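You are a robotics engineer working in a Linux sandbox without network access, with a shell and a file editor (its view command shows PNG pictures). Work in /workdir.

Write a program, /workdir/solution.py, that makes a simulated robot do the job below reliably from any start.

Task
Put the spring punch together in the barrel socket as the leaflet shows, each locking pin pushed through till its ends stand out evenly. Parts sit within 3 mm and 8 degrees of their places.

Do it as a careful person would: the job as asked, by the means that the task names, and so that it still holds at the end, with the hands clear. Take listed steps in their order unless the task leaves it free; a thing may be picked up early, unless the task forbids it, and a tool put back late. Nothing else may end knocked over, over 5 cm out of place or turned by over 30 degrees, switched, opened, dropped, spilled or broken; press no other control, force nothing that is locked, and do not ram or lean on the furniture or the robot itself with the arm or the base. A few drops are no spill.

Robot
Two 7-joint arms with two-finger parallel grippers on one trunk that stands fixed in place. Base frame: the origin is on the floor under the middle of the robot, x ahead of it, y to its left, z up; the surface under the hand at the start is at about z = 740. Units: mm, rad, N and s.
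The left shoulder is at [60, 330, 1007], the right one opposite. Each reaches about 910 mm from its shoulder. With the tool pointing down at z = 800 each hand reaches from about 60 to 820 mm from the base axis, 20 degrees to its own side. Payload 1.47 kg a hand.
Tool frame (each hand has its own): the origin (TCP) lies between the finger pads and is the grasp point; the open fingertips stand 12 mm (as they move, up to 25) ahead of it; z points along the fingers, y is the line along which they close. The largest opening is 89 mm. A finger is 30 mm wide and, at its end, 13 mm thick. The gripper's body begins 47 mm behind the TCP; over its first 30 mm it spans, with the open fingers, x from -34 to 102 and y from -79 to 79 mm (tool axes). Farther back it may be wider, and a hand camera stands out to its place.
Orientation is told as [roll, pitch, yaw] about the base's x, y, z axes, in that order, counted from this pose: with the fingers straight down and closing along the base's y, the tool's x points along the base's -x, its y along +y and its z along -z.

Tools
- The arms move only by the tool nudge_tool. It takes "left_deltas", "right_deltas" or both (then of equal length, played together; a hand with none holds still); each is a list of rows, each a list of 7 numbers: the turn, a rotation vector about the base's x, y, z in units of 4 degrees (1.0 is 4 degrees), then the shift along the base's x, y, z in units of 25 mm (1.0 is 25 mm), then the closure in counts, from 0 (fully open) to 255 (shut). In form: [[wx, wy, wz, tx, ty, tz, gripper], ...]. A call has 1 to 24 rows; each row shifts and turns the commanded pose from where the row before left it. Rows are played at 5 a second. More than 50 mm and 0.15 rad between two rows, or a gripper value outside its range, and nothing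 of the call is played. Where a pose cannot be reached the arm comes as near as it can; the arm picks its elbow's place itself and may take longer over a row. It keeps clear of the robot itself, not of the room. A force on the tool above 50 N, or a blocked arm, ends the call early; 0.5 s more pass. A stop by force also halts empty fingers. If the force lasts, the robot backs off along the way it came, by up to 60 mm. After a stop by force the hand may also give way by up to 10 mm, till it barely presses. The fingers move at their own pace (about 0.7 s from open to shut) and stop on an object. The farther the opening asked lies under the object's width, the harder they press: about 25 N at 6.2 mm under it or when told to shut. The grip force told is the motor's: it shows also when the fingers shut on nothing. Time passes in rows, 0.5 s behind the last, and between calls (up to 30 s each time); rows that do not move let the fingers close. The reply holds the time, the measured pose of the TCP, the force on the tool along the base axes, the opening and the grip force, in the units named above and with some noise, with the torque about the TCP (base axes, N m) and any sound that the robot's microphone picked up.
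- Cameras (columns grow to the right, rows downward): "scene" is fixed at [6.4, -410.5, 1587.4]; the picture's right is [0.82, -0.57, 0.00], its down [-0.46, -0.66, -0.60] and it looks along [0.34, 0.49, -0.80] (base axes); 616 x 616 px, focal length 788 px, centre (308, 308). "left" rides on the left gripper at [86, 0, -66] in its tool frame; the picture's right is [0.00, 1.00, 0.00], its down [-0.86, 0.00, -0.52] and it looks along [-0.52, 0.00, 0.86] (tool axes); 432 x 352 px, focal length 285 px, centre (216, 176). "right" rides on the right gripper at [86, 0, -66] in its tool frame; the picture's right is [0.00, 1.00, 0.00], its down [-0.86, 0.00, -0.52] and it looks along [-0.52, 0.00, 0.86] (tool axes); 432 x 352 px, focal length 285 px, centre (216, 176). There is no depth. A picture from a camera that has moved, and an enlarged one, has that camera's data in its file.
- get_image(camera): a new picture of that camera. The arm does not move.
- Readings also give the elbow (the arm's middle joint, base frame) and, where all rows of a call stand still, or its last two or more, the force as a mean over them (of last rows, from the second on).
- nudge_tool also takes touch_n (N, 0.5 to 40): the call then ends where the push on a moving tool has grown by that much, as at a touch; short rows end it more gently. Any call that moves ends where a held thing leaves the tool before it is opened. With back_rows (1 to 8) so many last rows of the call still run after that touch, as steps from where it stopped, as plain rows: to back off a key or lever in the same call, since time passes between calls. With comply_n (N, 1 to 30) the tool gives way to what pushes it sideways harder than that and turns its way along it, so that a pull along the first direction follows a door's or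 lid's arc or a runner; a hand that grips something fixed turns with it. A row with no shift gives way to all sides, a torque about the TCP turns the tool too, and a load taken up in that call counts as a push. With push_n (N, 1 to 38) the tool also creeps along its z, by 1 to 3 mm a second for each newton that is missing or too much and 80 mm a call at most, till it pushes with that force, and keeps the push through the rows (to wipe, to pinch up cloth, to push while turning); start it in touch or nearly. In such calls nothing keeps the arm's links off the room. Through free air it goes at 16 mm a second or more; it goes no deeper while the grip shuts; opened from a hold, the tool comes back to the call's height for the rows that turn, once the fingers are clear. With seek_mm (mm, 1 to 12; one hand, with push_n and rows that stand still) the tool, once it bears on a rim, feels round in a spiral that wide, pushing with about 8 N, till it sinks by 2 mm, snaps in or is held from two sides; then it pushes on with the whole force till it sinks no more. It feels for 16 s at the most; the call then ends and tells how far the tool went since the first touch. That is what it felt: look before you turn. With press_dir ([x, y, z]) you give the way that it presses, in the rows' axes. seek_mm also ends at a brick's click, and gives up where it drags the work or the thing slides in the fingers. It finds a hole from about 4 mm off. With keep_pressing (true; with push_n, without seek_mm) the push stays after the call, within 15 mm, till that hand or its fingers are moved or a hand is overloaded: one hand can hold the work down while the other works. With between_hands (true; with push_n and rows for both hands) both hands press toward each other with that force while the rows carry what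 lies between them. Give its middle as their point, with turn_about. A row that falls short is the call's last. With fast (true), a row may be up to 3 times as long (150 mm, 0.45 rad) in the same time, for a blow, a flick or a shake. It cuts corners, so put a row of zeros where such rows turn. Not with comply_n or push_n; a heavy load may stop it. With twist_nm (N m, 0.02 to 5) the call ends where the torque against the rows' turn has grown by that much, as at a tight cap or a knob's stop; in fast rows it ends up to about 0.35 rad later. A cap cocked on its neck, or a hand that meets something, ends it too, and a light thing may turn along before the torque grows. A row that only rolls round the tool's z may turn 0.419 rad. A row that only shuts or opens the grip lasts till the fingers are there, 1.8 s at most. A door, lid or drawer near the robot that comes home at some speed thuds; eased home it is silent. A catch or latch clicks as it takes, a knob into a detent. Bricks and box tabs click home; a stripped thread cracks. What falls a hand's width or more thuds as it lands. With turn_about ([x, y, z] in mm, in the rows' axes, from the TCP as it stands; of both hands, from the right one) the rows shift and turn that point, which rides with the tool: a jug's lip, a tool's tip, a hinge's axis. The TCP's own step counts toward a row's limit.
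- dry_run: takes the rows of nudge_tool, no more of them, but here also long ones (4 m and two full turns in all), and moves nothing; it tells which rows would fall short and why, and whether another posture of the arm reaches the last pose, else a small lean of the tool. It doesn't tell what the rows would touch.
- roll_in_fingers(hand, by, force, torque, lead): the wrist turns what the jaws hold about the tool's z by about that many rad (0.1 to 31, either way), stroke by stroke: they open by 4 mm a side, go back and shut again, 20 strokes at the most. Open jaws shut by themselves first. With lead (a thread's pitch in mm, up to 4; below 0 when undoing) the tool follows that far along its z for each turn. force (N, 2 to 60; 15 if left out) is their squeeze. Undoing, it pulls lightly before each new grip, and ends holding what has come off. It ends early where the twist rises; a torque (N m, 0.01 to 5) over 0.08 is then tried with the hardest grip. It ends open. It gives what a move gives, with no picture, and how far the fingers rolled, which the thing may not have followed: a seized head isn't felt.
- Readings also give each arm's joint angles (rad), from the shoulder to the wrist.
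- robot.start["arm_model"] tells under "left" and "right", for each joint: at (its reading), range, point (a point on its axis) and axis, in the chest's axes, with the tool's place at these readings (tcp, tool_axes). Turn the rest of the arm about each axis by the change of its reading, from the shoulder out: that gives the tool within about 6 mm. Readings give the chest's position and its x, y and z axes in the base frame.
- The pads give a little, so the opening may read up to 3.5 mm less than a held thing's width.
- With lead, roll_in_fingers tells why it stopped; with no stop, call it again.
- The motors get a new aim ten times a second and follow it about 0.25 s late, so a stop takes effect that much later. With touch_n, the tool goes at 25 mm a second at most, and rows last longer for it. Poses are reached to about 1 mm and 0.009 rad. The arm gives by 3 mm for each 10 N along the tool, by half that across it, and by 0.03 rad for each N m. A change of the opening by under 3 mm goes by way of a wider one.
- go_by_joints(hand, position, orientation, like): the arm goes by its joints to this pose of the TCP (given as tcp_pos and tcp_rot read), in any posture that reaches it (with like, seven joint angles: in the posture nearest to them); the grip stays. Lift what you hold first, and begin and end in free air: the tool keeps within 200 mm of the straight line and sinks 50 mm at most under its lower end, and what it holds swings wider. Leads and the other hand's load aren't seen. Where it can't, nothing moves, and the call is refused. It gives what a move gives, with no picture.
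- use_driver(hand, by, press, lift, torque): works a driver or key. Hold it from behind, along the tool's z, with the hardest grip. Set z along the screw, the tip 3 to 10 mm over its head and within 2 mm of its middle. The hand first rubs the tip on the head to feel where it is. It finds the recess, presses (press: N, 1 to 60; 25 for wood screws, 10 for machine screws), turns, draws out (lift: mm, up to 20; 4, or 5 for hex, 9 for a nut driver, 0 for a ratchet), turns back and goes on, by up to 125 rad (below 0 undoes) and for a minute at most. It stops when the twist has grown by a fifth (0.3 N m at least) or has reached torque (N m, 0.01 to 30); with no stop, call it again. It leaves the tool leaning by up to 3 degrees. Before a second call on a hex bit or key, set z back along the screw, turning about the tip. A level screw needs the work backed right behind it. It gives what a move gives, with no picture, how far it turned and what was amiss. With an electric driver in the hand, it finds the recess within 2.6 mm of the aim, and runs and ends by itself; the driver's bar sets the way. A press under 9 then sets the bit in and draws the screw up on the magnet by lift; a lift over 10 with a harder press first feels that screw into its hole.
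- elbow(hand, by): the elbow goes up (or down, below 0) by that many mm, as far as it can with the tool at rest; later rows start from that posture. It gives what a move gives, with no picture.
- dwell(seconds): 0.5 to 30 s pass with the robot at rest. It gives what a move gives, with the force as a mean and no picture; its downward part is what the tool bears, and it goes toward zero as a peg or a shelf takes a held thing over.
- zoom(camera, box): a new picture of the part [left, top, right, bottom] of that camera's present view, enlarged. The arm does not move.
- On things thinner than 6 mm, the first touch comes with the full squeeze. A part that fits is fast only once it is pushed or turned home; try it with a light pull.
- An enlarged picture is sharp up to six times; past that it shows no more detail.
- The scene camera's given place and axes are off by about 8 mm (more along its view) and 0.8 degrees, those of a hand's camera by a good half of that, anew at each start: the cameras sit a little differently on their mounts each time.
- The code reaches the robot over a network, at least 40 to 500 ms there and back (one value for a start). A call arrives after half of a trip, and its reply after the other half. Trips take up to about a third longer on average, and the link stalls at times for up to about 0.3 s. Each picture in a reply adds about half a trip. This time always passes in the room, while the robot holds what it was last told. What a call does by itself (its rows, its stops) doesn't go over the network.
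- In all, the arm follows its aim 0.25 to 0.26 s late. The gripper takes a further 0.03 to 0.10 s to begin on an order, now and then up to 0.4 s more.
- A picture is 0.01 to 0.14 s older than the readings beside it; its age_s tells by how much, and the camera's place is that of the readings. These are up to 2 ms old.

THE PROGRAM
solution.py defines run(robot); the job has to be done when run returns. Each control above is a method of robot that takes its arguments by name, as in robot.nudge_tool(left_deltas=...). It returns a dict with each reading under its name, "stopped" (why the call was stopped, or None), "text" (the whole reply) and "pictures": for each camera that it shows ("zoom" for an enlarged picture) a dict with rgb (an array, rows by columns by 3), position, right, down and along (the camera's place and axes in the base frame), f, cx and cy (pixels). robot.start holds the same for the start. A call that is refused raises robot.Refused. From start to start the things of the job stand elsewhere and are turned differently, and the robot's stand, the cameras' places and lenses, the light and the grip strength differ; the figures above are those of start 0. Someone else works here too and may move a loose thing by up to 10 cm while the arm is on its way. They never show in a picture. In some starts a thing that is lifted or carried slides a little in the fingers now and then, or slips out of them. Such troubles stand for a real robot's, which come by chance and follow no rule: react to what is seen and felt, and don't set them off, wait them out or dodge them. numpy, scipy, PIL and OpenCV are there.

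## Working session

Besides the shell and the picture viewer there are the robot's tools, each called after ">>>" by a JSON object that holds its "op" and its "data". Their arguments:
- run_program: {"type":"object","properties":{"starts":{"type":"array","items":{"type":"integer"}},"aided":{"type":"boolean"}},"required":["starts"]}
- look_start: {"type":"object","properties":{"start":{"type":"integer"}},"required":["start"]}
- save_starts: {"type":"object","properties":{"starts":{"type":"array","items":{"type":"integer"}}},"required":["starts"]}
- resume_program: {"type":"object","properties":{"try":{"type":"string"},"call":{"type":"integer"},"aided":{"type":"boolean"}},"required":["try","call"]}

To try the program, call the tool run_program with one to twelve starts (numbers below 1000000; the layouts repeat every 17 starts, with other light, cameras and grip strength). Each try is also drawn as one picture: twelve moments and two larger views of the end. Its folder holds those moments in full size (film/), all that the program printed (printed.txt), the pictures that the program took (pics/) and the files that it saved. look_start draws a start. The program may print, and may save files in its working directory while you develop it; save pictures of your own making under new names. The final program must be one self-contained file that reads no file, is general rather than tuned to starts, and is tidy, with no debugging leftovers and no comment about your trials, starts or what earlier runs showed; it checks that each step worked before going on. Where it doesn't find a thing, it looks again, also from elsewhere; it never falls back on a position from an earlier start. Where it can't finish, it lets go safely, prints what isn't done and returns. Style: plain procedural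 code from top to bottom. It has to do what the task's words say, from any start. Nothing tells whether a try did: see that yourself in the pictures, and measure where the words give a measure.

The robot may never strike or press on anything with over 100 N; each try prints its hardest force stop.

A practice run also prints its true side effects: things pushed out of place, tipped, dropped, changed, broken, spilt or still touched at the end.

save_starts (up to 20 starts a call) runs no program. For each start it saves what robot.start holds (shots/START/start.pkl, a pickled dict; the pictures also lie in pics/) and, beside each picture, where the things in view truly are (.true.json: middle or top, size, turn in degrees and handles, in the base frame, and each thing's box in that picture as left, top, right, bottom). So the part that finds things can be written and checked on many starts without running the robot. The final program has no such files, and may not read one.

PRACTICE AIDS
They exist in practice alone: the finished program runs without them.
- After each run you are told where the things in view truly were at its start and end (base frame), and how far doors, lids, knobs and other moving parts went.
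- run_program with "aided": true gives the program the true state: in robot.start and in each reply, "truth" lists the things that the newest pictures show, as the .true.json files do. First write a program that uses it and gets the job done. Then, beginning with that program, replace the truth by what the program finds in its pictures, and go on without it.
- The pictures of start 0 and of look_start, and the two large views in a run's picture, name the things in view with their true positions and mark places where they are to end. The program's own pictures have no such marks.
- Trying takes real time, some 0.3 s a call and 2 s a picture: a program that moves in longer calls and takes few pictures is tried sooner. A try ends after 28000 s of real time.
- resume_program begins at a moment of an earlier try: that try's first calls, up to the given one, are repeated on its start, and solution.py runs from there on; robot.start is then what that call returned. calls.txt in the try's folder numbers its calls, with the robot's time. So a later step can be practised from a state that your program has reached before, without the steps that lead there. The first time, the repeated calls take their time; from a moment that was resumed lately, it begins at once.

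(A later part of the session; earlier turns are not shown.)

```bash
cd /workdir && cat src/a_head.py src/b_motion.py
```

```text
"""Assemble the spring punch in the barrel socket, in the order of the leaflet.

Units are mm, rad and N; places are in the base frame unless a name says otherwise.
"""
from types import SimpleNamespace as Record

import cv2
import numpy as np
from scipy import ndimage

HANDS = ("left", "right")
SIDE = {"left": 1, "right": -1}
OTHER = {"left": "right", "right": "left"}
X, Y, Z = np.eye(3)
DOWN = np.diag([-1.0, 1.0, -1.0])
SHUT = 255
WIDE_OPEN = 89
FREE_AIR = 1085.0

# The hand camera as it is meant to sit: its place and its right, down and along, in tool axes.
CAMERA_PLACE = np.array([86.0, 0.0, -66.0])
CAMERA_AXES = np.array([[0, 1, 0], [-0.8558, 0, -0.5173], [-0.5173, 0, 0.8558]])
CAMERA_LEAN = np.arctan2(0.5173, 0.8558)

# The leaflet's steps: each part, and the height of its middle over the bench once it is fitted.
STEPS = (("barrel", 52.5), ("return spring", 38), ("plunger", 88), ("pin", 82),
         ("outer spring", 114), ("collar", 137), ("pin", 146))
SEATED = dict(STEPS)

# Radius and length of each part; a part's axis points to the end that is on top once it is fitted.
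SIZE = {"barrel": (12.5, 85), "return spring": (5, 48), "plunger": (9, 140), "pin": (3, 40),
        "outer spring": (12, 38), "collar": (13, 8)}
CHAMFER = {"barrel": 0.8, "return spring": 1.0, "plunger": 1.7, "pin": 0.6, "outer spring": 1.5, "collar": 0.5}
SHADE = {"barrel": "steel", "return spring": "coil", "plunger": "steel", "pin": "steel", "outer spring": "coil",
         "collar": "brass"}
DRILLED = ("barrel", "plunger")
HOLE_DEPTH = {"barrel": 13.0, "plunger": 12.0}
GROOVE_DEPTH = 30
POINT_LENGTH = 44

# Length, width and height of the socket's plate and block, the pin rest, the stand and the leaning leaflet.
PLATE, BLOCK, REST, STAND, LEAFLET = (116, 60, 8), (50, 46, 22), (84, 64, 8), (176, 64, 20), (420, 134, 265)
GROUNDS = (0, PLATE[2], STAND[2], PLATE[2] + BLOCK[2])
IN_STAND = {"plunger": 6, "return spring": 4}

# All that is known of the robot and of what is on the bench.
cell = Record()


class Setback(Exception):
    """A step did not go as planned and may be tried again."""


class NoWay(Setback):
    """A hand cannot get to a pose."""


# ---------------------------------------------------------------- geometry

def unit(vector):
    return vector / (np.linalg.norm(vector, axis=-1, keepdims=True) + 1e-12)


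def turn(vector):
    """Rotation matrix of a rotation vector."""
    return cv2.Rodrigues(np.asarray(vector, float))[0]


def turn_vector(rotation):
    return cv2.Rodrigues(rotation)[0].ravel()


def swing(start, goal):
    """Rotation vector of the shortest turn from one direction to another."""
    normal = np.cross(start, goal)
    return unit(normal) * np.arctan2(np.linalg.norm(normal), start @ goal)


def heading(angle):
    return np.array([np.cos(angle), np.sin(angle), 0.0])


def azimuth(direction):
    return np.arctan2(direction[1], direction[0])


def wrap(angle, period=2 * np.pi):
    return (angle + period / 2) % period - period / 2


def axes_along(axis):
    """A rotation whose third column is the given direction."""
    across = unit(np.cross(Z if abs(axis[2]) < 0.9 else X, axis))
    return np.column_stack([across, np.cross(axis, across), axis])


def tool_axes(yaw, pitch=0.0, roll=0.0):
    """The tool pointing down, pitched about its closing line, rolled about its x and then yawed."""
    return turn(yaw * Z) @ turn(roll * X) @ turn(pitch * Y) @ DOWN


def yaw_and_tilt(axes):
    tilt = swing(-Z, axes[:, 2])
    flat = turn(-tilt) @ axes @ DOWN
    return np.arctan2(flat[1, 0], flat[0, 0]), tilt


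def new_part(kind, middle, axis=Z, bore=None):
    """A part with its pose; bore is the direction of its cross hole, where that is known."""
    return Record(kind=kind, middle=middle, axis=axis, bore=bore, examined=False)


def moved(part, rotation, shift):
    return new_part(part.kind, rotation @ part.middle + shift, rotation @ part.axis,
                    None if part.bore is None else rotation @ part.bore)


def top_of(part):
    return part.middle + part.axis * SIZE[part.kind][1] / 2


def stands(part):
    return abs(part.axis[2]) > 0.7


def is_tall(part):
    return part.kind in DRILLED and stands(part)


# ---------------------------------------------------------------- the arms

def arm_chain(hand, joints):
    """Points on the joints, their axes, the TCP and the tool's axes at these joint angles."""
    model = cell.model[hand]
    rotation, shift = np.eye(3), cell.chest
    points, axes = [], []
    for point, axis, angle in zip(model["point"], model["axis"], joints - model["at"]):
        points.append(rotation @ point + shift)
        axes.append(rotation @ axis)
        rotation = rotation @ turn(axis * angle)
        shift = points[-1] - rotation @ point
    return np.array(points), np.array(axes), rotation @ model["tcp"] + shift, rotation @ model["tool_axes"].T


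def shoulder(hand):
    return cell.chest + cell.model[hand]["point"][0]


def joints_now(hand):
    return np.array(cell.reading[hand + "_joint angles"])


def pose_now(hand):
    """The TCP and tool axes, from the joint readings: these are finer than the pose readings."""
    return arm_chain(hand, joints_now(hand))[2:]


def solve_arm(hand, place, axes, joints):
    """Joint angles near the given ones that reach the pose, or None."""
    for _ in range(40):
        points, joint_axes, tcp, tool = arm_chain(hand, joints)
        error = np.concatenate([(place - tcp) / 300, turn_vector(axes @ tool.T)])
        size = np.linalg.norm(error)
        if size < 0.002:
            return joints
        jacobian = np.hstack([np.cross(joint_axes, tcp - points) / 300, joint_axes]).T
        joints = joints + jacobian.T @ np.linalg.solve(jacobian @ jacobian.T + 0.002 * np.eye(6),
                                                       error * min(1, 0.4 / size))
    return None


def within_limits(hand, joints, margin):
    """Whether the joints keep this margin from their stops, and the wrist from being stretched straight."""
    low, high = cell.model[hand]["range"].T
    return joints is not None and all((joints > low + margin) & (joints < high - margin)) and joints[5] > 3 * margin


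def posture_for(hand, place, axes):
    """An elbow-up posture that reaches the pose with room to spare, or None."""
    bearing = -SIDE[hand] * azimuth(place - 250 * axes[:, 2] - shoulder(hand))
    yaw, tilt = yaw_and_tilt(axes)
    joints = np.array([bearing, -0.3, 0, 2.1, 0, 1.3, SIDE[hand] * yaw + bearing - np.pi])
    joints = solve_arm(hand, place, axes, joints)
    if joints is None:
        return None
    joints[6] = wrap(joints[6])
    return joints if within_limits(hand, joints, 0.08) and joints[3] > 0.8 else None


# ---------------------------------------------------------------- clearance

def box(middle, axes, size):
    return Record(middle=np.asarray(middle, float), axes=axes, half=np.array(size) / 2, round=False)


def rod(start, end, radius):
    length = np.linalg.norm(end - start)
    return Record(middle=(start + end) / 2, axes=axes_along(unit(end - start)),
                  half=np.array([radius, radius, length / 2]), round=True)


def distance_to(solid, points):
    local = np.abs((points - solid.middle) @ solid.axes)
    if solid.round:
        beyond = np.column_stack([np.hypot(local[:, 0], local[:, 1]), local[:, 2]]) - solid.half[1:]
    else:
        beyond = local - solid.half
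    return np.linalg.norm(np.maximum(beyond, 0), axis=1) + np.minimum(beyond.max(axis=1), 0)


def box_skin(x, y, z, spacing):
    """Points on the faces of a box given by its three ranges."""
    lines = [np.linspace(*span, int(np.ceil(abs(span[1] - span[0]) / spacing)) + 1) for span in (x, y, z)]
    grid = np.stack(np.meshgrid(*lines, indexing="ij"), axis=-1)
    outside = np.ones(grid.shape[:3], bool)
    outside[1:-1, 1:-1, 1:-1] = False
    return grid[outside]


HAND_BODY = np.vstack([box_skin(*spans, 10) for spans in [
    ((-28, 28), (-50, 50), (-65, -39)), ((-34, 34), (-53, 53), (-110, -65)),
    ((-40, 40), (-53, 53), (-200, -110)), ((-8, 8), (-86, 86), (-86, -41)),
    ((70, 105), (-14, 14), (-100, -62)), ((35, 80), (-5, 5), (-128, -92)),
    ((-58, -32), (-18, 18), (-120, -79))]])


def fingertip_reach(opening):
    """How far the fingertips stand ahead of the TCP: the fingers swing on links 55 mm long."""
    return np.sqrt(55 ** 2 - (opening / 2 - 9) ** 2) - 30


def finger_points(opening):
    tip, inner = fingertip_reach(opening), opening / 2
    finger = np.vstack([box_skin((-16, 16), (inner, inner + 6.5), (tip - 9, tip), 4),
                        box_skin((-16, 16), (inner, inner + 13.5), (tip - 40, tip - 9), 6),
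                        box_skin((-15, 15), (inner + 2, inner + 29), (-40, tip - 42), 9)])
    return np.vstack([finger, finger * [1, -1, 1]])


def part_solids(part):
    radius, length = SIZE[part.kind]
    foot, top = part.middle - part.axis * length / 2, part.middle + part.axis * length / 2
    if part.kind != "plunger":
        return [rod(foot, top, radius)]
    shoulder = foot + part.axis * POINT_LENGTH
    return [rod(shoulder, top, radius), rod(foot, shoulder, 3)]


def part_points(part):
    ring = np.array([heading(angle) for angle in np.arange(8) * np.pi / 4])
    return np.vstack([solid.middle + (ring * solid.half[0] + level * Z) @ solid.axes.T
                      for solid in part_solids(part)
                      for level in np.linspace(-1, 1, int(solid.half[2] / 5) + 2) * solid.half[2]])


def arm_spine(hand, joints):
    """Points along the forearm and the wrist; these links are 55 mm thick around them."""
    points, axes, tcp, tool = arm_chain(hand, joints)
    forearm = np.linspace(points[3], points[4], 9)
    return np.vstack([forearm, np.linspace(points[4], tcp - 215 * tool[:, 2], 3)])


def arm_solids(hand):
    points, _, tcp, tool = arm_chain(hand, joints_now(hand))
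    return [rod(points[3], points[4], 65), rod(points[4], tcp - 215 * tool[:, 2], 65),
            box(tcp + tool @ [23, 0, -150], tool, (164, 172, 222)), box(tcp - 7 * tool[:, 2], tool, (34, 130, 66))]


def obstacles(without=()):
    """All solids on the bench, other than the given parts."""
    solids = [solid for group in cell.fixtures.values() for solid in group]
    return solids + [solid for part in cell.loose + cell.fitted if not any(part is skip for skip in without)
                     for solid in part_solids(part)]


def gap(points, solids):
    """The least distance from these points to the solids; far ones count as 60 mm."""
    low, high = points.min(axis=0) - 60, points.max(axis=0) + 60
    least = 60.0
    for solid in solids:
        extent = np.abs(solid.axes) @ solid.half
        if np.all(solid.middle + extent > low) and np.all(solid.middle - extent < high):
            least = min(least, distance_to(solid, points).min())
    return least


def clearance(hand, place, axes, joints, tool_points, solids):
    """The least distance of the arm, the hand and the given points in tool axes from solids and bench."""
    points = place + np.vstack([HAND_BODY, tool_points]) @ axes.T
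    spine = arm_spine(hand, joints)
    links = min(min(distance_to(solid, spine).min() for solid in solids), spine[:, 2].min() - cell.bench) - 65
    return min(gap(points, solids), points[:, 2].min() - cell.bench, links)


def carried_points(hand):
    """The fingers as they stand and what they hold, in tool axes."""
    fingers = finger_points(min(grip_width(hand), WIDE_OPEN))
    return fingers if cell.held[hand] is None else np.vstack([fingers, part_points(cell.held[hand])])


# ---------------------------------------------------------------- moving

def poses_between(start, goal, spin, pace):
    """Poses from start to goal, at most pace mm apart, that yaw by spin on the way."""
    yaw, tilt = yaw_and_tilt(start[1])
    lean = yaw_and_tilt(goal[1])[1] - tilt
    count = max(np.linalg.norm(goal[0] - start[0]) / pace, np.hypot(spin, np.linalg.norm(lean)) / 0.13)
    count = max(1, int(np.ceil(count)))
    return [(start[0] + share * (goal[0] - start[0]), turn(tilt + share * lean) @ tool_axes(yaw + share * spin))
            for share in np.arange(1, count + 1) / count]


def shortest_spin(start_axes, goal_axes):
    return wrap(yaw_and_tilt(goal_axes)[0] - yaw_and_tilt(start_axes)[0])


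def grip_width(hand):
    return cell.reading[hand + "_grip_width"]


def has_grip(hand, kind):
    """Whether the fingers stand as far apart as a part of this kind is thick."""
    return -3.5 < grip_width(hand) - 2 * SIZE[kind][0] < 2.5


def rest(seconds=0.5):
    """Let the arms come to rest, and read them anew."""
    cell.reading = cell.robot.dwell(seconds=seconds)


def play(hand, poses, **options):
    """Lead the commanded pose through these poses. True if a touch that was asked for ended it."""
    rows, (place, axes) = [], cell.aim[hand]
    for next_place, next_axes in poses:
        rows.append([*(turn_vector(next_axes @ axes.T) / np.radians(4)), *((next_place - place) / 25),
                     cell.closure[hand]])
        place, axes = next_place, next_axes
    for first in range(0, len(rows), 24):
        chunk = np.array(rows[first:first + 24]).tolist()
        cell.reading = cell.robot.nudge_tool(**{hand + "_deltas": chunk}, **options)
        reason = cell.reading["stopped"]
        if cell.held[hand] is not None and not has_grip(hand, cell.held[hand].kind):
            reason = "the %s slipped out of the fingers" % cell.held[hand].kind
        if reason:
            cell.aim[hand] = pose_now(hand)
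            if "as much as was asked" in reason:
                return True
            raise Setback(reason)
    cell.aim[hand] = (place, axes)
    return False


def slide(hand, place, axes=None, pace=30.0, **options):
    """Go straight to a pose. True if a touch ended the move."""
    axes = cell.aim[hand][1] if axes is None else axes
    spin = shortest_spin(cell.aim[hand][1], axes)
    return play(hand, poses_between(cell.aim[hand], (place, axes), spin, pace), **options)


def settle(hand, place, axes, tolerance=0.8, tries=5):
    """Go to a nearby pose and take out what the joints' play leaves of the error."""
    for _ in range(tries):
        rest()
        tcp, tool = pose_now(hand)
        if np.linalg.norm(place - tcp) < tolerance and np.linalg.norm(turn_vector(axes @ tool.T)) < 0.01:
            return
        cell.aim[hand] = (tcp, tool)
        slide(hand, place, axes, pace=15.0)


def creep(hand, place, axes, way, stride, pace, force=3.0):
    """Go the last stretch to a pose in strides, each making good the error of the last. True at a touch."""
    count = int(np.ceil(np.linalg.norm(way) / stride))
    for left in range(count - 1, -1, -1):
        cell.aim[hand] = pose_now(hand)
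        if slide(hand, place - way * left / count, axes, pace, touch_n=force):
            return True
    return False


def set_opening(hand, opening):
    """Open the fingers so wide, or with 0 shut them."""
    closure = SHUT if opening == 0 else float(np.clip((88.9 - opening) / 0.35, 0, SHUT))
    if closure != cell.closure[hand]:
        cell.closure[hand] = closure
        play(hand, [cell.aim[hand]] * 2)


def route_is_clear(hand, poses, margin):
    """Whether the arm can follow these poses and keep the margin, or as much of it as the two ends allow."""
    postures = [joints_now(hand)]
    for place, axes in poses:
        postures.append(solve_arm(hand, place, axes, postures[-1]))
        if not within_limits(hand, postures[-1], 0.02):
            return False
    points, solids = carried_points(hand), obstacles() + arm_solids(OTHER[hand])
    ends = cell.aim[hand], poses[-1]
    rooms = [clearance(hand, *end, joints, points, solids) for end, joints in zip(ends, (postures[0], postures[-1]))]

    def needed(place):
        return min(margin, *(room - 1 + np.linalg.norm((place - end[0])[:2]) / 10 for room, end in zip(rooms, ends)))
    return rooms[1] > 1 and all(clearance(hand, place, axes, joints, points, solids) >= needed(place)
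                                for (place, axes), joints in zip(poses, postures[1:]))


def find_route(hand, place, axes, margin):
    """The lowest clear way to a pose: straight, or up, across and down, if need be by a detour."""
    start, goal = cell.aim[hand], (place, axes)
    pace = 45.0 if cell.held[hand] is None else 30.0
    spin = shortest_spin(start[1], axes)
    wanted = posture_for(hand, place, axes)
    if wanted is not None:
        spin += 2 * np.pi * np.round((SIDE[hand] * (wanted[6] - joints_now(hand)[6]) - spin) / (2 * np.pi))
    poses = poses_between(start, goal, spin, pace)
    if route_is_clear(hand, poses, margin + 4):
        return poses
    outward = unit(((start[0] + place) / 2 - shoulder(hand)) * [1, 1, 0])
    halfway = poses[(len(poses) - 1) // 2][1]
    first_spin = spin * ((len(poses) + 1) // 2) / len(poses)
    for detour in (0, 90, -70):
        for lift in (0, 25, 50, 80, 120, 170, 230):
            level = max(start[0][2], place[2]) + lift
            up, over = np.array([*start[0][:2], level]), np.array([*place[:2], level])
            corners = [start, (up, start[1]), ((up + over) / 2 + detour * outward, halfway), (over, axes), goal]
            poses = []
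            for leg, leg_spin in enumerate((0, first_spin, spin - first_spin, 0)):
                if leg in (1, 2) or np.linalg.norm(corners[leg + 1][0] - corners[leg][0]) > 1:
                    poses += poses[-1:] * (leg != 2) + poses_between(*corners[leg:leg + 2], leg_spin, pace)
            if route_is_clear(hand, poses, margin):
                return poses
    return None


def hop(hand, place, yaw):
    """Swing the hand, high over everything, to an upright pose in the elbow-up posture."""
    posture = posture_for(hand, place, tool_axes(yaw))
    if posture is not None:
        cell.reading = cell.robot.go_by_joints(hand=hand, position=place.tolist(), orientation=[0, 0, wrap(yaw)],
                                               like=posture.tolist())
        cell.aim[hand] = pose_now(hand)


def high_over(hand, place):
    """A point at the height of free air, toward this place but at an easy distance from the shoulder."""
    outward = (np.maximum(place, [260, -np.inf, 0]) - shoulder(hand)) * [1, 1, 0]
    return shoulder(hand) * [1, 1, 0] + unit(outward) * np.clip(np.linalg.norm(outward), 340, 520) + FREE_AIR * Z


def rise(hand):
    """Take the empty hand up into free air; straight up, if no way is known to be clear."""
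    place, axes = cell.aim[hand]
    poses = find_route(hand, high_over(hand, place - 250 * axes[:, 2]), tool_axes(yaw_and_tilt(axes)[0]), 4)
    if poses is None:
        slide(hand, np.array([*place[:2], FREE_AIR]), touch_n=15)
    else:
        play(hand, poses)


def travel(hand, place, axes, margin=8.0, afresh=False):
    """Take the hand to a pose by a clear way; afresh, or if there is none, an empty one starts from free air."""
    cell.retreat[hand] = None
    poses = None if afresh or is_parked(hand) else find_route(hand, place, axes, margin)
    if poses is None and cell.held[hand] is None:
        if is_parked(hand):
            park(OTHER[hand])
        else:
            rise(hand)
        hop(hand, high_over(hand, place - 250 * axes[:, 2]), yaw_and_tilt(axes)[0])
        poses = find_route(hand, place, axes, margin)
    if poses is None:
        raise NoWay("no clear way for the %s hand" % hand)
    play(hand, poses)
    if np.linalg.norm(pose_now(hand)[0] - place) > 12:
        cell.aim[hand] = pose_now(hand)
        raise NoWay("the %s hand fell short" % hand)


def room_at(hand, place, axes, solids):
    """The clearance of arm and hand, without the fingers, at a pose; below 0 where it is out of reach."""
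    joints = posture_for(hand, place, axes) if (place - 250 * axes[:, 2])[0] > 70 else None
    return -1.0 if joints is None else clearance(hand, place, axes, joints, np.zeros((0, 3)), solids)


def strain(hand, place, axes):
    """How awkward a pose is for this hand: far from its shoulder, or with the wrist wound up."""
    wrist = place - 250 * axes[:, 2] - shoulder(hand)
    winding = wrap(SIDE[hand] * yaw_and_tilt(axes)[0] - np.arctan2(SIDE[hand] * wrist[1], wrist[0]) - np.pi)
    return (((np.hypot(wrist[0], wrist[1]) - 400) / 200) ** 2 + max(0, abs(winding) - 2.3) * 3
            + 0.3 * abs(wrap(yaw_and_tilt(axes)[0] - yaw_and_tilt(cell.aim[hand][1])[0])))


def parking_place(hand):
    return np.array([340.0, SIDE[hand] * 560.0, FREE_AIR])


def is_parked(hand):
    return np.linalg.norm(pose_now(hand)[0] - parking_place(hand)) < 15


def park(hand):
    """Take the empty hand up and out of the way, to its own side."""
    cell.retreat[hand] = None
    if not is_parked(hand):
        rise(hand)
        hop(hand, parking_place(hand), SIDE[hand] * 1.6)
```

```bash
cd /workdir && cat src/c_cam.py src/d_fit.py
```

```text
# ---------------------------------------------------------------- pictures

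def camera_pose(view, mount):
    """Place and axes (rows) of a hand camera whose mount is off by this shift and rotation vector."""
    return view.tcp + view.tool @ (CAMERA_PLACE + mount[:3]), CAMERA_AXES @ (view.tool @ turn(mount[3:])).T


def project(view, points):
    local = (points - view.place) @ view.axes.T
    return local[..., :2] / local[..., 2:] * view.focal + view.centre


def take_view(hand, target, width):
    """A picture from a hand camera, enlarged to show about width mm around the target if that is given."""
    rest()
    view = Record(hand=hand, focal=cell.focal[hand], centre=np.array([216.0, 176.0]), opening=grip_width(hand))
    view.tcp, view.tool = pose_now(hand)
    view.place, view.axes = camera_pose(view, cell.mount[hand])
    share = 16 if width is None else width * view.focal / ((target - view.place) @ view.axes[2]) / 27
    if share > 15:
        picture = cell.robot.get_image(camera=hand)["pictures"][hand]
    else:
        size = np.array([27, 22]) * max(3, int(np.ceil(share)))
        corner = np.clip(project(view, target) - size / 2, 0, [432, 352] - size).astype(int)
        picture = cell.robot.zoom(camera=hand, box=[*corner.tolist(), *(corner + size).tolist()])["pictures"]["zoom"]
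    view.rgb, view.focal = picture["rgb"], picture["f"]
    view.centre = np.array([picture["cx"], picture["cy"]])
    return develop(view)


def viewpoint(target, axes, distance):
    """The TCP at which the camera has the target in the middle of its picture."""
    return target - axes @ (CAMERA_AXES[2] * distance + CAMERA_PLACE)


def look(hand, target, width, attitudes, distance):
    """A picture of the target with the tool in the handiest of these attitudes, or None."""
    solids = obstacles()
    blinds = [solid for solid in obstacles(cell.fitted) if width and distance_to(solid, target[None])[0] > 5]
    options = [(extra / 20, viewpoint(target, axes, distance + extra), axes)
               for extra in (0, 35, 80, 140) for axes in attitudes]
    for _, place, axes in sorted(options, key=lambda option: option[0] + strain(hand, *option[1:])):
        room = min(room_at(hand, place, axes, solids), gap(place + finger_points(WIDE_OPEN) @ axes.T, solids))
        if room > 12 and gap(np.linspace(place + axes @ CAMERA_PLACE, target, 30)[:-4], blinds) > 0:
            try:
                travel(hand, place, axes)
            except NoWay:
                continue
            set_opening(hand, WIDE_OPEN)
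            return take_view(hand, target, width)
    return None


def look_round(target, width, stations, distance):
    """Pictures of the target from these stations, each a list of attitudes, by whichever hand gets there."""
    views = []
    for attitudes in stations:
        for hand in sorted(HANDS, key=lambda hand: 300 * is_parked(hand) + np.linalg.norm(target - shoulder(hand))):
            view = look(hand, target, width, attitudes, distance)
            if view is not None:
                views.append(view)
                break
    if not views:
        raise Setback("neither camera gets a view")
    return views


# ---------------------------------------------------------------- what the pixels are made of

def ramp(values, low, high):
    return np.clip((values - low) / (high - low), 0, 1)


def develop(view):
    """Give a picture its shades: how much each pixel looks like steel, brass and so on, against the wood."""
    red, green, blue = np.moveaxis(np.log(view.rgb.astype(np.float32) + 10), 2, 0)
    tones = np.dstack([(red + green + blue) / 3, blue - red, green - (red + blue) / 2])
    lit = cv2.blur(tones, (5, 5))[::4, ::4].reshape(-1, 3)
    lit = lit[lit[:, 0] >= np.percentile(lit[:, 0], 30)]
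    wood = np.median(lit[lit[:, 1] <= np.percentile(lit[:, 1], 25)], axis=0)
    for _ in range(3):
        wood = np.median(lit[np.abs(lit[:, 1] - wood[1]) < 0.08], axis=0)
    light, blue, green = np.moveaxis(tones - wood, 2, 0)
    grey, green = ramp(blue, 0.03, 0.38), ramp(green, -0.03, 0.05)
    view.shades = {"grey": grey, "steel": grey * (1 - green) * ramp(light, -0.7, 0.05), "green": grey * green,
                   "black": grey * (1 - green) * ramp(light, 0.2, -0.3), "ungreen": 1 - green,
                   "coil": np.maximum(ramp(blue, -0.08, 0.25), ramp(light, -0.5, -1.1)) * (1 - green),
                   "paper": grey * (1 + ramp(light, 0.2, 0.6)) / 2 - 0.5, "wood": 1 - grey,
                   "brass": ramp(blue, -0.15, -0.45),
                   "pine": ramp(blue, 0.0, -0.12), "dim": -light, "light": light, "blue": 2 * blue}
    view.hidden = np.zeros(light.shape, np.float32)
    for finger in np.split(finger_points(view.opening), 2):
        hide(view, view.tcp + finger @ view.tool.T)
    return view


def hide(view, points):
    """Leave out of account what lies behind the hull of these points."""
    points = points[(points - view.place) @ view.axes[2] > 15]
    if len(points) > 2:
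        cv2.fillConvexPoly(view.hidden, cv2.convexHull(project(view, points).astype(np.int32)), 1.0)


def sample(picture, pixels, outside=0.0):
    pixels = (pixels - 0.5).astype(np.float32)
    return cv2.remap(picture, pixels[..., 0], pixels[..., 1], cv2.INTER_LINEAR,
                     borderMode=cv2.BORDER_CONSTANT, borderValue=outside)


# ---------------------------------------------------------------- outlines
# An outline is a list of edges: the shade inside, points, and there the ways out of the shape and along it.

def arc_edge(shade, centre, axis, toward, radius, span=np.pi):
    """An arc round the axis that reaches by span to both sides of the way toward."""
    angles = np.linspace(-span, span, int(span * 8) + 1)[:-1, None] + 1 / 8
    across = unit(np.cross(axis, toward))
    out = np.cos(angles) * np.cross(across, axis) + np.sin(angles) * across
    return shade, centre + radius * out, out, np.cross(axis, out)


def line_edge(shade, start, end, out, count=12):
    points = start + (end - start) * ((np.arange(count)[:, None] + 1) / (count + 1))
    return shade, points, np.tile(out, (count, 1)), np.tile(unit(end - start), (count, 1))


def box_outline(shade, foot, axis, size, eye):
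    """The silhouette of a level box with this middle of its foot: each side shows its lower or upper edge."""
    edges = []
    for out, depth, width in ((axis, *size[:2]), (np.cross(Z, axis), size[1], size[0])):
        for way in (out, -out):
            middle = foot + way * depth / 2
            middle = middle + size[2] * Z * ((eye - middle) @ way < 0)
            edges.append(line_edge(shade, middle - np.cross(Z, way) * width / 2, middle + np.cross(Z, way) * width / 2, way))
    return edges


def socket_outline(foot, axis, eye):
    return (box_outline("grey", foot, axis, PLATE, eye)
            + box_outline("ungreen", foot + PLATE[2] * Z, axis, BLOCK, eye))


def rest_outline(foot, axis, eye):
    return box_outline("black", foot, axis, REST, eye)


def stand_outline(foot, axis, eye):
    return (box_outline("pine", foot, axis, STAND, eye)
            + [arc_edge("dim", foot - 55 * axis + STAND[2] * Z, Z, X, 13)])


def leaflet_outline(foot, axis, eye):
    corners = foot - axis * LEAFLET[0] / 2, foot + axis * LEAFLET[0] / 2
    up = LEAFLET[1] * np.cross(Z, axis) + LEAFLET[2] * Z
    return [line_edge("paper", *corners, -up), line_edge("paper", corners[0], corners[0] + up / 2, -axis),
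            line_edge("paper", corners[1], corners[1] + up / 2, axis)]


def rod_outline(shade, start, end, radius, eye, polished):
    """The flanks and the two ends of a rod; a polished one that lies shows grey only where it mirrors the room."""
    axis = unit(end - start)
    facing = unit(np.cross(np.cross(axis, eye - start), axis))
    span = 0.95 if polished else np.pi / 2
    across = np.cross(axis, unit(facing + polished * Z))
    lit = np.cross(across, axis)
    edges = [line_edge(shade, start + radius * way, end + radius * way, side * across)
             for side in (1, -1) for way in [np.cos(span) * lit + side * np.sin(span) * across]]
    for tip, out in ((start, -axis), (end, axis)):
        shown = (eye - tip) @ out > 0
        shade, points, _, along = arc_edge(shade, tip, axis, -lit if shown else lit, radius, min(span, 1.2))
        edges.append((shade, points, np.tile(out, (len(points), 1)), along))
    return edges


def hole_edge(part, angle, eye):
    """The mouth, on the side of the camera, of a cross hole that runs at this bearing."""
    radius, bore = SIZE[part.kind][0], heading(angle) * np.sign(heading(angle) @ (eye - part.middle))
    shade, rim, out, along = arc_edge("blue", top_of(part) - HOLE_DEPTH[part.kind] * part.axis, bore, part.axis, 3.5)
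    sideways = (rim - part.middle) @ np.cross(part.axis, bore)
    return shade, rim + np.sqrt(radius ** 2 - sideways[:, None] ** 2) * bore, out, along


def groove_outline(barrel, eye):
    """The two sides of the fine groove that runs round the barrel near its drilled end."""
    shade, points, _, along = arc_edge("light", top_of(barrel) - GROOVE_DEPTH * barrel.axis, barrel.axis,
                                       eye - barrel.middle, SIZE["barrel"][0], 0.8)
    return [(shade, points, np.tile(side * barrel.axis, (len(points), 1)), along) for side in (1, -1)]


def part_outline(part, eye, upright=None):
    """What shows of a part; the flanks of a polished one that stands mirror the wood, and don't."""
    (radius, length), shade, top = SIZE[part.kind], SHADE[part.kind], top_of(part)
    upright = stands(part) if upright is None else upright
    if part.kind in DRILLED and upright:
        return [arc_edge(shade, top - CHAMFER[part.kind] * part.axis, part.axis, X, radius)]
    if part.kind == "plunger":
        neck = top - (length - POINT_LENGTH) * part.axis
        return (rod_outline(shade, top, neck, radius, eye, True)[:3]
                + rod_outline(shade, neck, neck - (POINT_LENGTH - 8) * part.axis, 3, eye, True)[:2])
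    sunk = 14.5 * (part.kind == "return spring" and upright)
    return rod_outline(shade, top - CHAMFER[part.kind] * part.axis,
                       top - (length - sunk - CHAMFER[part.kind]) * part.axis, radius, eye, shade == "steel")


# ---------------------------------------------------------------- fitting outlines to pictures

OFFSETS = np.linspace(-1.5, 1.5, 49)


def trace(outline, view):
    """The outline in the picture: its pixels, the ways out there, and the pixels that a mm takes."""
    points, out, along = (np.vstack([edge[column] for edge in outline]) for column in (1, 2, 3))
    pixels = project(view, points)
    normals = unit(project(view, points + 0.1 * along) - pixels)[:, ::-1] * [1, -1]
    normals *= np.sign(np.sum((project(view, points + 0.1 * out) - pixels) * normals, axis=1, keepdims=True))
    return pixels, normals, view.focal / np.maximum((points - view.place) @ view.axes[2], 10)


def edge_strengths(outline, view, reach):
    """How much the shade falls at each of the OFFSETS times reach across the outline, and what is in sight."""
    pixels, normals, scale = trace(outline, view)
    places = pixels[:, None] + normals[:, None] * (scale[:, None] * OFFSETS * reach)[..., None]
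    cuts = np.cumsum([len(edge[1]) for edge in outline])[:-1]
    shades = np.vstack([sample(view.shades[edge[0]], piece) for edge, piece in zip(outline, np.split(places, cuts))])
    if outline[0][0] == "coil":
        shades = np.minimum(np.maximum.accumulate(shades, 1), np.maximum.accumulate(shades[:, ::-1], 1)[:, ::-1])
    blur = max(2.0, 12.8 / (scale.mean() * reach))
    falls = -ndimage.gaussian_filter1d(shades, blur, axis=1, order=1, mode="nearest") * blur * 2.5
    clear = ndimage.minimum_filter1d(sample(view.hidden, places, 1.0) < 0.01, 2 * int(blur) + 3, axis=1)
    return np.maximum(falls, 0) * clear, clear, pixels, normals / scale[:, None]


def support(outline_for, views, slack=1.5):
    """How well the two best pictures bear out the weaker half of an outline, from 0 to about 1."""
    scores = []
    for view in views:
        falls, clear = edge_strengths(outline_for(view), view, 3 * slack)[:2]
        strengths = np.sort(np.where(clear[:, 24], falls[:, 19:30].max(axis=1), 0.08))
        scores.append(strengths[:len(strengths) // 2].mean() * (clear[:, 24].mean() > 0.25))
    return np.sqrt(max(scores) * sorted(scores)[-2:][0])


def fit(model, views, guess, spread, reaches):
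    """The values, within about their spread of the guess, at which the model's outline lies on the edges.

    model(values, view) gives the outline; reaches tell how far from it, in mm, each round looks."""
    spread = np.asarray(spread, float)
    moves = np.diag(spread)[spread > 0]
    known = np.zeros(len(moves))
    for reach in reaches:
        values = guess + known @ moves
        edges, slopes = [], []
        for view in views:
            falls, _, pixels, across = edge_strengths(model(values, view), view, reach)
            edges.append(falls)
            slopes.append(np.column_stack([np.sum((project(view, np.vstack([edge[1] for edge in model(
                values + 1e-3 * move, view)])) - pixels) * across, axis=1) * 1e3 / reach for move in moves]))
        edges, slopes = np.vstack(edges), np.vstack(slopes)
        step = np.zeros(len(moves))
        if reach > 2.5:
            trials = np.random.default_rng(0).normal(size=(1500, len(moves)))
            trials *= np.minimum(1, 0.6 / (np.abs(slopes).max(axis=0) + 1e-9)) * np.linspace(0, 1, 1500)[:, None]
            index = np.clip(np.round(trials @ slopes.T * 16 + 24), 0, 48).astype(int)
            votes = edges[np.arange(len(edges)), index].sum(axis=1)
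            step = trials[np.argmax(votes * (1 - 0.01 * np.sum((known + trials) ** 2, axis=1)))]
        for window in (0.3, 0.2, 0.2, 0.15):
            near = edges ** 2 * np.exp(-0.5 * ((OFFSETS - (slopes @ step)[:, None]) / window) ** 2)
            strength = near.sum(axis=1) + 1e-9
            weight = np.sqrt(np.minimum(strength, 2)) * 3
            step = np.linalg.solve(slopes.T @ (slopes * weight[:, None]) + np.eye(len(moves)),
                                   slopes.T @ (weight * (near @ OFFSETS) / strength) - known)
        known = known + step
    return guess + known @ moves


def refit(part, views, shift, twist, reaches):
    """The part, shifted and turned by about so much along and round the base's axes to suit the pictures."""
    def posed(values):
        rotation = turn(values[3:])
        return moved(part, rotation, part.middle + values[:3] - rotation @ part.middle)
    return posed(fit(lambda values, view: part_outline(posed(values), view.place, stands(part)), views,
                     np.zeros(6), [*shift, *twist], reaches))


def mean_strength(outline, view, slack):
    return edge_strengths(outline, view, 3 * slack)[0][:, 19:30].max(axis=1).mean()


def seen(part, views, slack=1.5):
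    """How well the pictures show the part in this pose."""
    return support(lambda view: part_outline(part, view.place), views, slack)


def find_bore(part, views):
    """The direction of an upright part's cross hole, or None where the pictures do not show it."""
    def facing(angle):
        return max(views, key=lambda view: abs(unit((view.place - part.middle) * [1, 1, 0]) @ heading(angle)))

    def strength(angle):
        return support(lambda view: [hole_edge(part, angle, view.place)], [facing(angle)], 0.8)

    def model(values, view):
        shifted = moved(part, np.eye(3), [*values[:2], 0])
        return part_outline(shifted, view.place) + [hole_edge(shifted, values[2], view.place)]
    angle = max(np.radians(np.arange(0, 180, 3)), key=strength)
    if strength(angle) < 0.12:
        return None
    return heading(fit(model, [facing(angle)], np.array([0, 0, angle]), (1, 1, 0.1), (2, 1.2))[2])
```

```bash
cd /workdir && cat src/d_stock.py
```

```text
# ---------------------------------------------------------------- taking stock of the bench

# The plan of the bench has a pixel to the mm; its corner lies so from the middle of the overview.
PLAN_CORNER, PLAN_SIZE = np.array([-200.0, -450.0]), (640, 960)


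def plan(views, shade, level, width=None):
    """How much of a shade, in patches up to this width, the pictures show at each mm of a level plane."""
    total = np.zeros((*PLAN_SIZE, 2), np.float32)
    for view in views:
        lens = np.array([[view.focal, 0, view.centre[0] - 0.5], [0, view.focal, view.centre[1] - 0.5], [0, 0, 1]])
        onto = lens @ view.axes @ np.column_stack([Y, X, [*cell.corner, cell.bench + level] - view.place])
        picture, shown = view.shades[shade], 1 - view.hidden
        if width:
            size = int(1.2 * width * view.focal / (view.place[2] - cell.bench - level)) + 4
            picture = cv2.morphologyEx(picture, cv2.MORPH_TOPHAT, np.ones((size, size)))
        total += cv2.warpPerspective(np.dstack([picture * shown, shown]), onto, PLAN_SIZE[::-1],
                                     flags=cv2.INTER_LINEAR | cv2.WARP_INVERSE_MAP)
    return total[..., 0] / (total[..., 1] + 0.3)


def stencil(length, width, bearing):
    """Weights that compare a rectangle, or a disc where the length is 0, with a band round it."""
    band = min(3 + width / 4, 12)
    half = int(np.hypot(length, width) / 2 + band) + 1
    x, y = np.mgrid[-half:half + 1, -half:half + 1]
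    along, across = x * np.cos(bearing) + y * np.sin(bearing), y * np.cos(bearing) - x * np.sin(bearing)
    beyond = np.maximum(abs(along) - length / 2, abs(across) - width / 2) if length else np.hypot(x, y) - width / 2
    inside, outside = beyond < 0, (beyond > 1) & (beyond < band)
    return (inside / inside.sum() - outside / outside.sum()).astype(np.float32)


def likely_places(views, shade, level, length, width, count):
    """The places at this level, with their bearings, that look most like such a shape."""
    picture = plan(views, shade, level, None if shade == "paper" else width) * (cell.inland > 0)
    bearings = np.linspace(0, np.pi, int(np.clip(4 * length / width, 18, 45)) if length else 1, endpoint=False)
    scores = np.array([cv2.filter2D(picture, -1, stencil(length, width, bearing), borderType=cv2.BORDER_CONSTANT)
                       for bearing in bearings])
    best = scores.max(axis=0)
    peaks = np.argwhere((best == ndimage.maximum_filter(best, int(width) + 8)) & (best > 0.06))
    peaks = peaks[np.argsort(-best[tuple(peaks.T)])[:count]]
    return [(np.array([*(cell.corner + peak), cell.bench + level]), bearings[scores[:, peak[0], peak[1]].argmax()])
            for peak in peaks]


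def find_fixture(views, outline, shade, level, length, width):
    """The middle of a fixture's foot and its long axis, or None."""
    def model(values, view):
        return outline(values[:3], heading(values[3]), view.place)
    fits = [fit(model, views, np.array([*place[:2], cell.bench, bearing + flip]), (length / 20, length / 20, 0, 0.06),
                (length / 12, 8, 4))
            for place, bearing in likely_places(views, shade, level, length, width, 3) for flip in (0, np.pi)]
    scores = [support(lambda view: model(values, view), views, 4) for values in fits]
    if max(scores, default=0) > 0.1:
        values = fits[np.argmax(scores)]
        return values[:3], heading(values[3])
    return None


def block_on(foot, axis, size):
    return box(foot + size[2] / 2 * Z, np.column_stack([axis, np.cross(Z, axis), Z]), size)


def hide_solids(views, solids):
    for solid in solids:
        rim = np.array([heading(angle) for angle in np.arange(8) * np.pi / 4])
        rim = rim if solid.round else np.sign(rim[1::2].round(3))
        corners = solid.middle + (np.vstack([rim + Z, rim - Z]) * (solid.half + 2)) @ solid.axes.T
        for view in views:
            hide(view, corners)


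def find_bench(views):
    """Note for each mm of the plan how far it lies inside the edge of the bench's wooden top."""
    labels = ndimage.label(ndimage.binary_opening(plan(views, "wood", 0) > 0.6, iterations=5))[0]
    top = np.argwhere(labels == np.bincount(labels.ravel())[1:].argmax() + 1)
    top = cv2.fillConvexPoly(np.zeros(PLAN_SIZE, np.uint8), cv2.convexHull(top[:, ::-1].astype(np.int32)), 1)
    cell.inland = ndimage.distance_transform_edt(top)


def note_socket(foot, line):
    cell.socket, cell.line = foot, line
    axis = heading(line)
    bolts = [rod(foot + side * 43 * axis, foot + side * 43 * axis + 14 * Z, 7) for side in (1, -1)]
    cell.fixtures["socket"] = [block_on(foot, axis, PLATE), block_on(foot + PLATE[2] * Z, axis, BLOCK), *bolts]
    cell.fixtures["unseen"] = [block_on(foot + side * 720 * Y, X, (1200, 400, 270)) for side in (1, -1)]


def find_fixtures(views):
    """Note where the leaflet, the pin rest and the plunger's stand are."""
    found = find_fixture(views, leaflet_outline, "paper", 5, LEAFLET[0], 30)
    if found:
        foot, axis = found
        up = LEAFLET[1] * np.cross(Z, axis) + LEAFLET[2] * Z
        axes = np.column_stack([axis, np.cross(unit(up), axis), unit(up)])
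        cell.fixtures["leaflet"] = [box(foot + up / 2 + 40 * axes[:, 1], axes, (LEAFLET[0] + 10, 84, np.linalg.norm(up) + 10))]
        hide_solids(views, cell.fixtures["leaflet"])
    found = find_fixture(views, rest_outline, "black", REST[2], *REST[:2])
    if found:
        cell.fixtures["rest"] = [block_on(*found, REST), block_on(*found, (72, 18, 24))]
        hide_solids(views, cell.fixtures["rest"][1:])
    found = find_fixture(views, stand_outline, "pine", STAND[2], *STAND[:2])
    if found:
        foot, axis = found
        cell.fixtures["stand"] = [block_on(foot, axis, STAND), block_on(foot + 60 * axis, axis, (56, 64, 50))]


def likely_poses(views, kind, ground):
    """Poses in which a part of this kind may stand or lie on something so high."""
    radius, length = SIZE[kind]
    if kind != "pin":
        foot = ground + IN_STAND.get(kind, 0)
        level = length if kind in (*DRILLED, "collar") else 0.7 * length
        shade = "grey" if kind in DRILLED else SHADE[kind]
        for place, _ in likely_places(views, shade, foot + level, 0, 2 * radius, 8):
            yield new_part(kind, place + (length / 2 - level) * Z)
    point = POINT_LENGTH * (kind == "plunger")
    for place, bearing in likely_places(views, SHADE[kind], ground + radius, length - point, 1.7 * radius, 8):
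        for axis in [heading(bearing), -heading(bearing)][:2 if point else 1]:
            yield new_part(kind, place - point / 2 * axis, axis)


def ground_under(place):
    """The height of the bench, or of the fixture that stands there."""
    solids = [solid for name in ("socket", "rest", "stand") for solid in cell.fixtures.get(name, [])]
    return max([cell.bench] + [solid.middle[2] + solid.half[2] for solid in solids
                               if distance_to(solid, np.array([[*place[:2], solid.middle[2]]]))[0] < 0])


def grounded(part, slack):
    """The part set square on its ground or into the stand, if it is within so many mm of that."""
    radius, length = SIZE[part.kind]
    axis, rise = (Z, length / 2) if stands(part) else (unit(part.axis * [1, 1, 0]), radius)
    ground = ground_under(part.middle)
    if stands(part) and part.kind in IN_STAND and ground >= cell.bench + STAND[2]:
        ground = cell.bench + IN_STAND[part.kind]
    if abs(ground + rise - part.middle[2]) < slack and np.linalg.norm(axis - part.axis) < 0.06 + 0.03 * slack:
        return new_part(part.kind, np.array([*part.middle[:2], ground + rise]), axis)
    return part


def is_doubtful(part):
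    """Whether a part would float or lie inside the socket or the rest there, or a close look has missed it there."""
    points = part_points(part)
    return (points[:, 2].min() > ground_under(part.middle) + 9
            or gap(points, cell.fixtures["socket"] + cell.fixtures.get("rest", [])) < -2.5
            or any(other.kind == part.kind and np.linalg.norm(other.middle - part.middle) < 12 for other in cell.missed))


def find_part(views, kind):
    """The part of this kind that the pictures show best, or None."""
    best, most = None, 0.08
    for ground in GROUNDS:
        for part in sorted(likely_poses(views, kind, ground), key=lambda part: -seen(part, views, 4))[:4]:
            tilt = 0.0 if is_tall(part) else 0.1
            part = refit(part, views, (3, 3, 3), (tilt, tilt, 0.1), (6, 4, 2.5))
            score = seen(part, views) * (0.3 if is_doubtful(grounded(part, 6)) else 1)
            if score > most:
                best, most = grounded(part, 6), score
        if most > 0.25:
            break
    return best


def take_stock(views):
    """Note the fixtures and the parts that are not yet in the punch. True if all of these were found."""
    for view in views:
        view.place, view.axes = camera_pose(view, cell.mount[view.hand])
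        develop(view)
    find_bench(views)
    find_fixtures(views)
    hide_solids(views, cell.fixtures["socket"][1:2] + [solid for part in cell.fitted for solid in part_solids(part)])
    wanted = [kind for kind, _ in STEPS[len(cell.fitted):]]
    cell.loose = []
    for kind in sorted(wanted, key=("barrel", "plunger", "collar", "outer spring", "pin", "return spring").index):
        part = find_part(views, kind)
        if part is not None:
            cell.loose.append(part)
            if kind != "collar":
                hide_solids(views, part_solids(part))
    return len(cell.loose) == len(wanted)


def overview(middle):
    """Pictures straight down on the bench round this place; each overview is taken from somewhere else."""
    cell.corner = middle[:2] + PLAN_CORNER
    middle = middle + 35 * heading(2.4 * cell.overviews) * (cell.overviews > 0)
    cell.overviews += 1
    views = []
    for hand, rows in (("left", (330, 190, 50)), ("right", (-270, -130, 10))):
        attitudes = [tool_axes(SIDE[hand] * yaw, CAMERA_LEAN) for yaw in (1.57, 0.8, 2.4)]
        for x, y in [(120, y) for y in rows] + [(-70, y) for y in rows[::-1]]:
            views.append(look(hand, middle + [x, y, 0], None, attitudes, 420))
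    return [view for view in views if view is not None]


def survey():
    """Take stock anew, with a second overview if a part is missing from the first."""
    views = overview(cell.socket)
    if not take_stock(views):
        take_stock(views + overview(cell.socket))


def calibrate(views, give, reaches):
    """Find from pictures of the socket how the cameras sit on the hands and, within give mm, where it is."""
    def model(values, view):
        view.place, view.axes = camera_pose(view, values[3:].reshape(2, 6)[HANDS.index(view.hand)])
        return socket_outline(np.array([*values[:2], cell.bench]), heading(values[2]), view.place)
    used = [any(view.hand == hand for view in views) for hand in HANDS]
    spread = np.concatenate([give * np.array([1, 1, 0.01]), *np.outer(used, [4, 4, 4, 0.01, 0.01, 0.01])])
    values = fit(model, views, np.concatenate([cell.socket[:2], [cell.line], *cell.mount.values()]), spread, reaches)
    cell.mount = dict(zip(HANDS, values[3:].reshape(2, 6)))
    note_socket(np.array([*values[:2], cell.bench]), values[2])
    return support(lambda view: model(values, view), views)


def find_socket():
    """Look the bench over till the socket is found; gives an overview that has it in the middle."""
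    middle = np.array([330.0, -60.0, cell.bench])
    for shift in (200 * X, 250 * Y - 200 * X, -500 * Y, 200 * X, 500 * Y, None):
        views = overview(middle)
        find_bench(views)
        found = find_fixture(views, socket_outline, "green", PLATE[2], *PLATE[:2])
        if found and np.linalg.norm(found[0] - middle) < 120:
            note_socket(found[0], azimuth(found[1]) % np.pi)
            return views
        if found or shift is not None:
            middle = found[0] if found else middle + shift
    raise Setback("the socket is not to be seen")


def get_bearings(again):
    """Find the socket, calibrate the cameras on it, first from afar and then close by, and take stock."""
    cell.mount = {hand: np.zeros(6) for hand in HANDS}
    far = find_socket()
    for hand in HANDS:
        calibrate([view for view in far if view.hand == hand], 0, (12, 8, 5))
    take_stock(far)
    cell.mount = {hand: np.zeros(6) for hand in HANDS}
    near = []
    for hand in HANDS[::-1]:
        views = [look(hand, cell.socket + 15 * Z, 170, [tool_axes(SIDE[hand] * yaw, pitch, roll)], distance)
                 for yaw, pitch, roll, distance in (
                     (0, 0, 0, 200), (0.8, -0.2, 0, 200), (1.57, 0, 0, 260), (1.57, 0.3, 0.8, 200), (1.57, 0.3, 0, 170),
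                     (1.57, 0.3, -0.8, 200), (3.14, 0.5, 0, 170), (3.14, 0, 0, 200), (4.71, 0, 0, 200))]
        views = [view for view in views if view is not None]
        if len(views) < 4 or calibrate(views, 4, (12, 8, 5, 3)) < 0.15:
            raise Setback("the %s camera does not show the socket well" % hand)
        near += views
    calibrate(near, 2, (2.5, 1.5))
    if not take_stock(far):
        take_stock(far + overview(cell.socket))


# ---------------------------------------------------------------- looking closely

def aim_at(part):
    """What to look at to see a part, and how wide the picture has to be."""
    if is_tall(part):
        return top_of(part) - 12 * Z, 80
    return part.middle, max(100, SIZE[part.kind][1] + 45)


def close_views(part):
    """Pictures of a part from three sides."""
    pitch = -0.2 * is_tall(part)
    stations = [[tool_axes(cell.line + offset + flip, pitch) for flip in (0, np.pi)] for offset in (-1.05, 0, 1.05)]
    return look_round(*aim_at(part), stations, 165)


def examine(part):
    """Correct a loose part's pose by close pictures, unless that has been done."""
    if part.examined:
        return
    views = close_views(part)
    tilt = 0.0 if is_tall(part) else 0.1
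    found = grounded(refit(part, views, (3, 3, 3), (tilt, tilt, 0.1), (8, 4, 2, 1.2)), 3)
    found = refit(found, views, (1, 1, 0), (0, 0, 0.03), (2, 1.2))
    if seen(found, views) < 0.12:
        cell.missed.append(part)
        raise Setback("the %s is not where it seemed to be" % part.kind)
    if is_tall(found):
        found.bore = find_bore(found, views)
        if found.bore is None:
            raise Setback("the %s's cross hole is not to be seen" % part.kind)
    elif part.kind == "barrel":
        found = max((found, new_part("barrel", found.middle, -found.axis)),
                    key=lambda way: sum(mean_strength(groove_outline(way, view.place), view, 2) for view in views))
    part.middle, part.axis, part.bore, part.examined = found.middle, found.axis, found.bore, True


def last_look(hand, part):
    """Correct a loose part's place by a picture from over the grip."""
    view = take_view(hand, *aim_at(part))
    found = refit(part, [view], (2, 2, 0), (0, 0, 0.05 * (not stands(part))), (6, 4, 2, 1.2))
    if mean_strength(part_outline(found, view.place), view, 1) < 0.15:
        raise Setback("the %s is no longer where it was" % part.kind)
    part.middle, part.axis = found.middle, found.axis
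```

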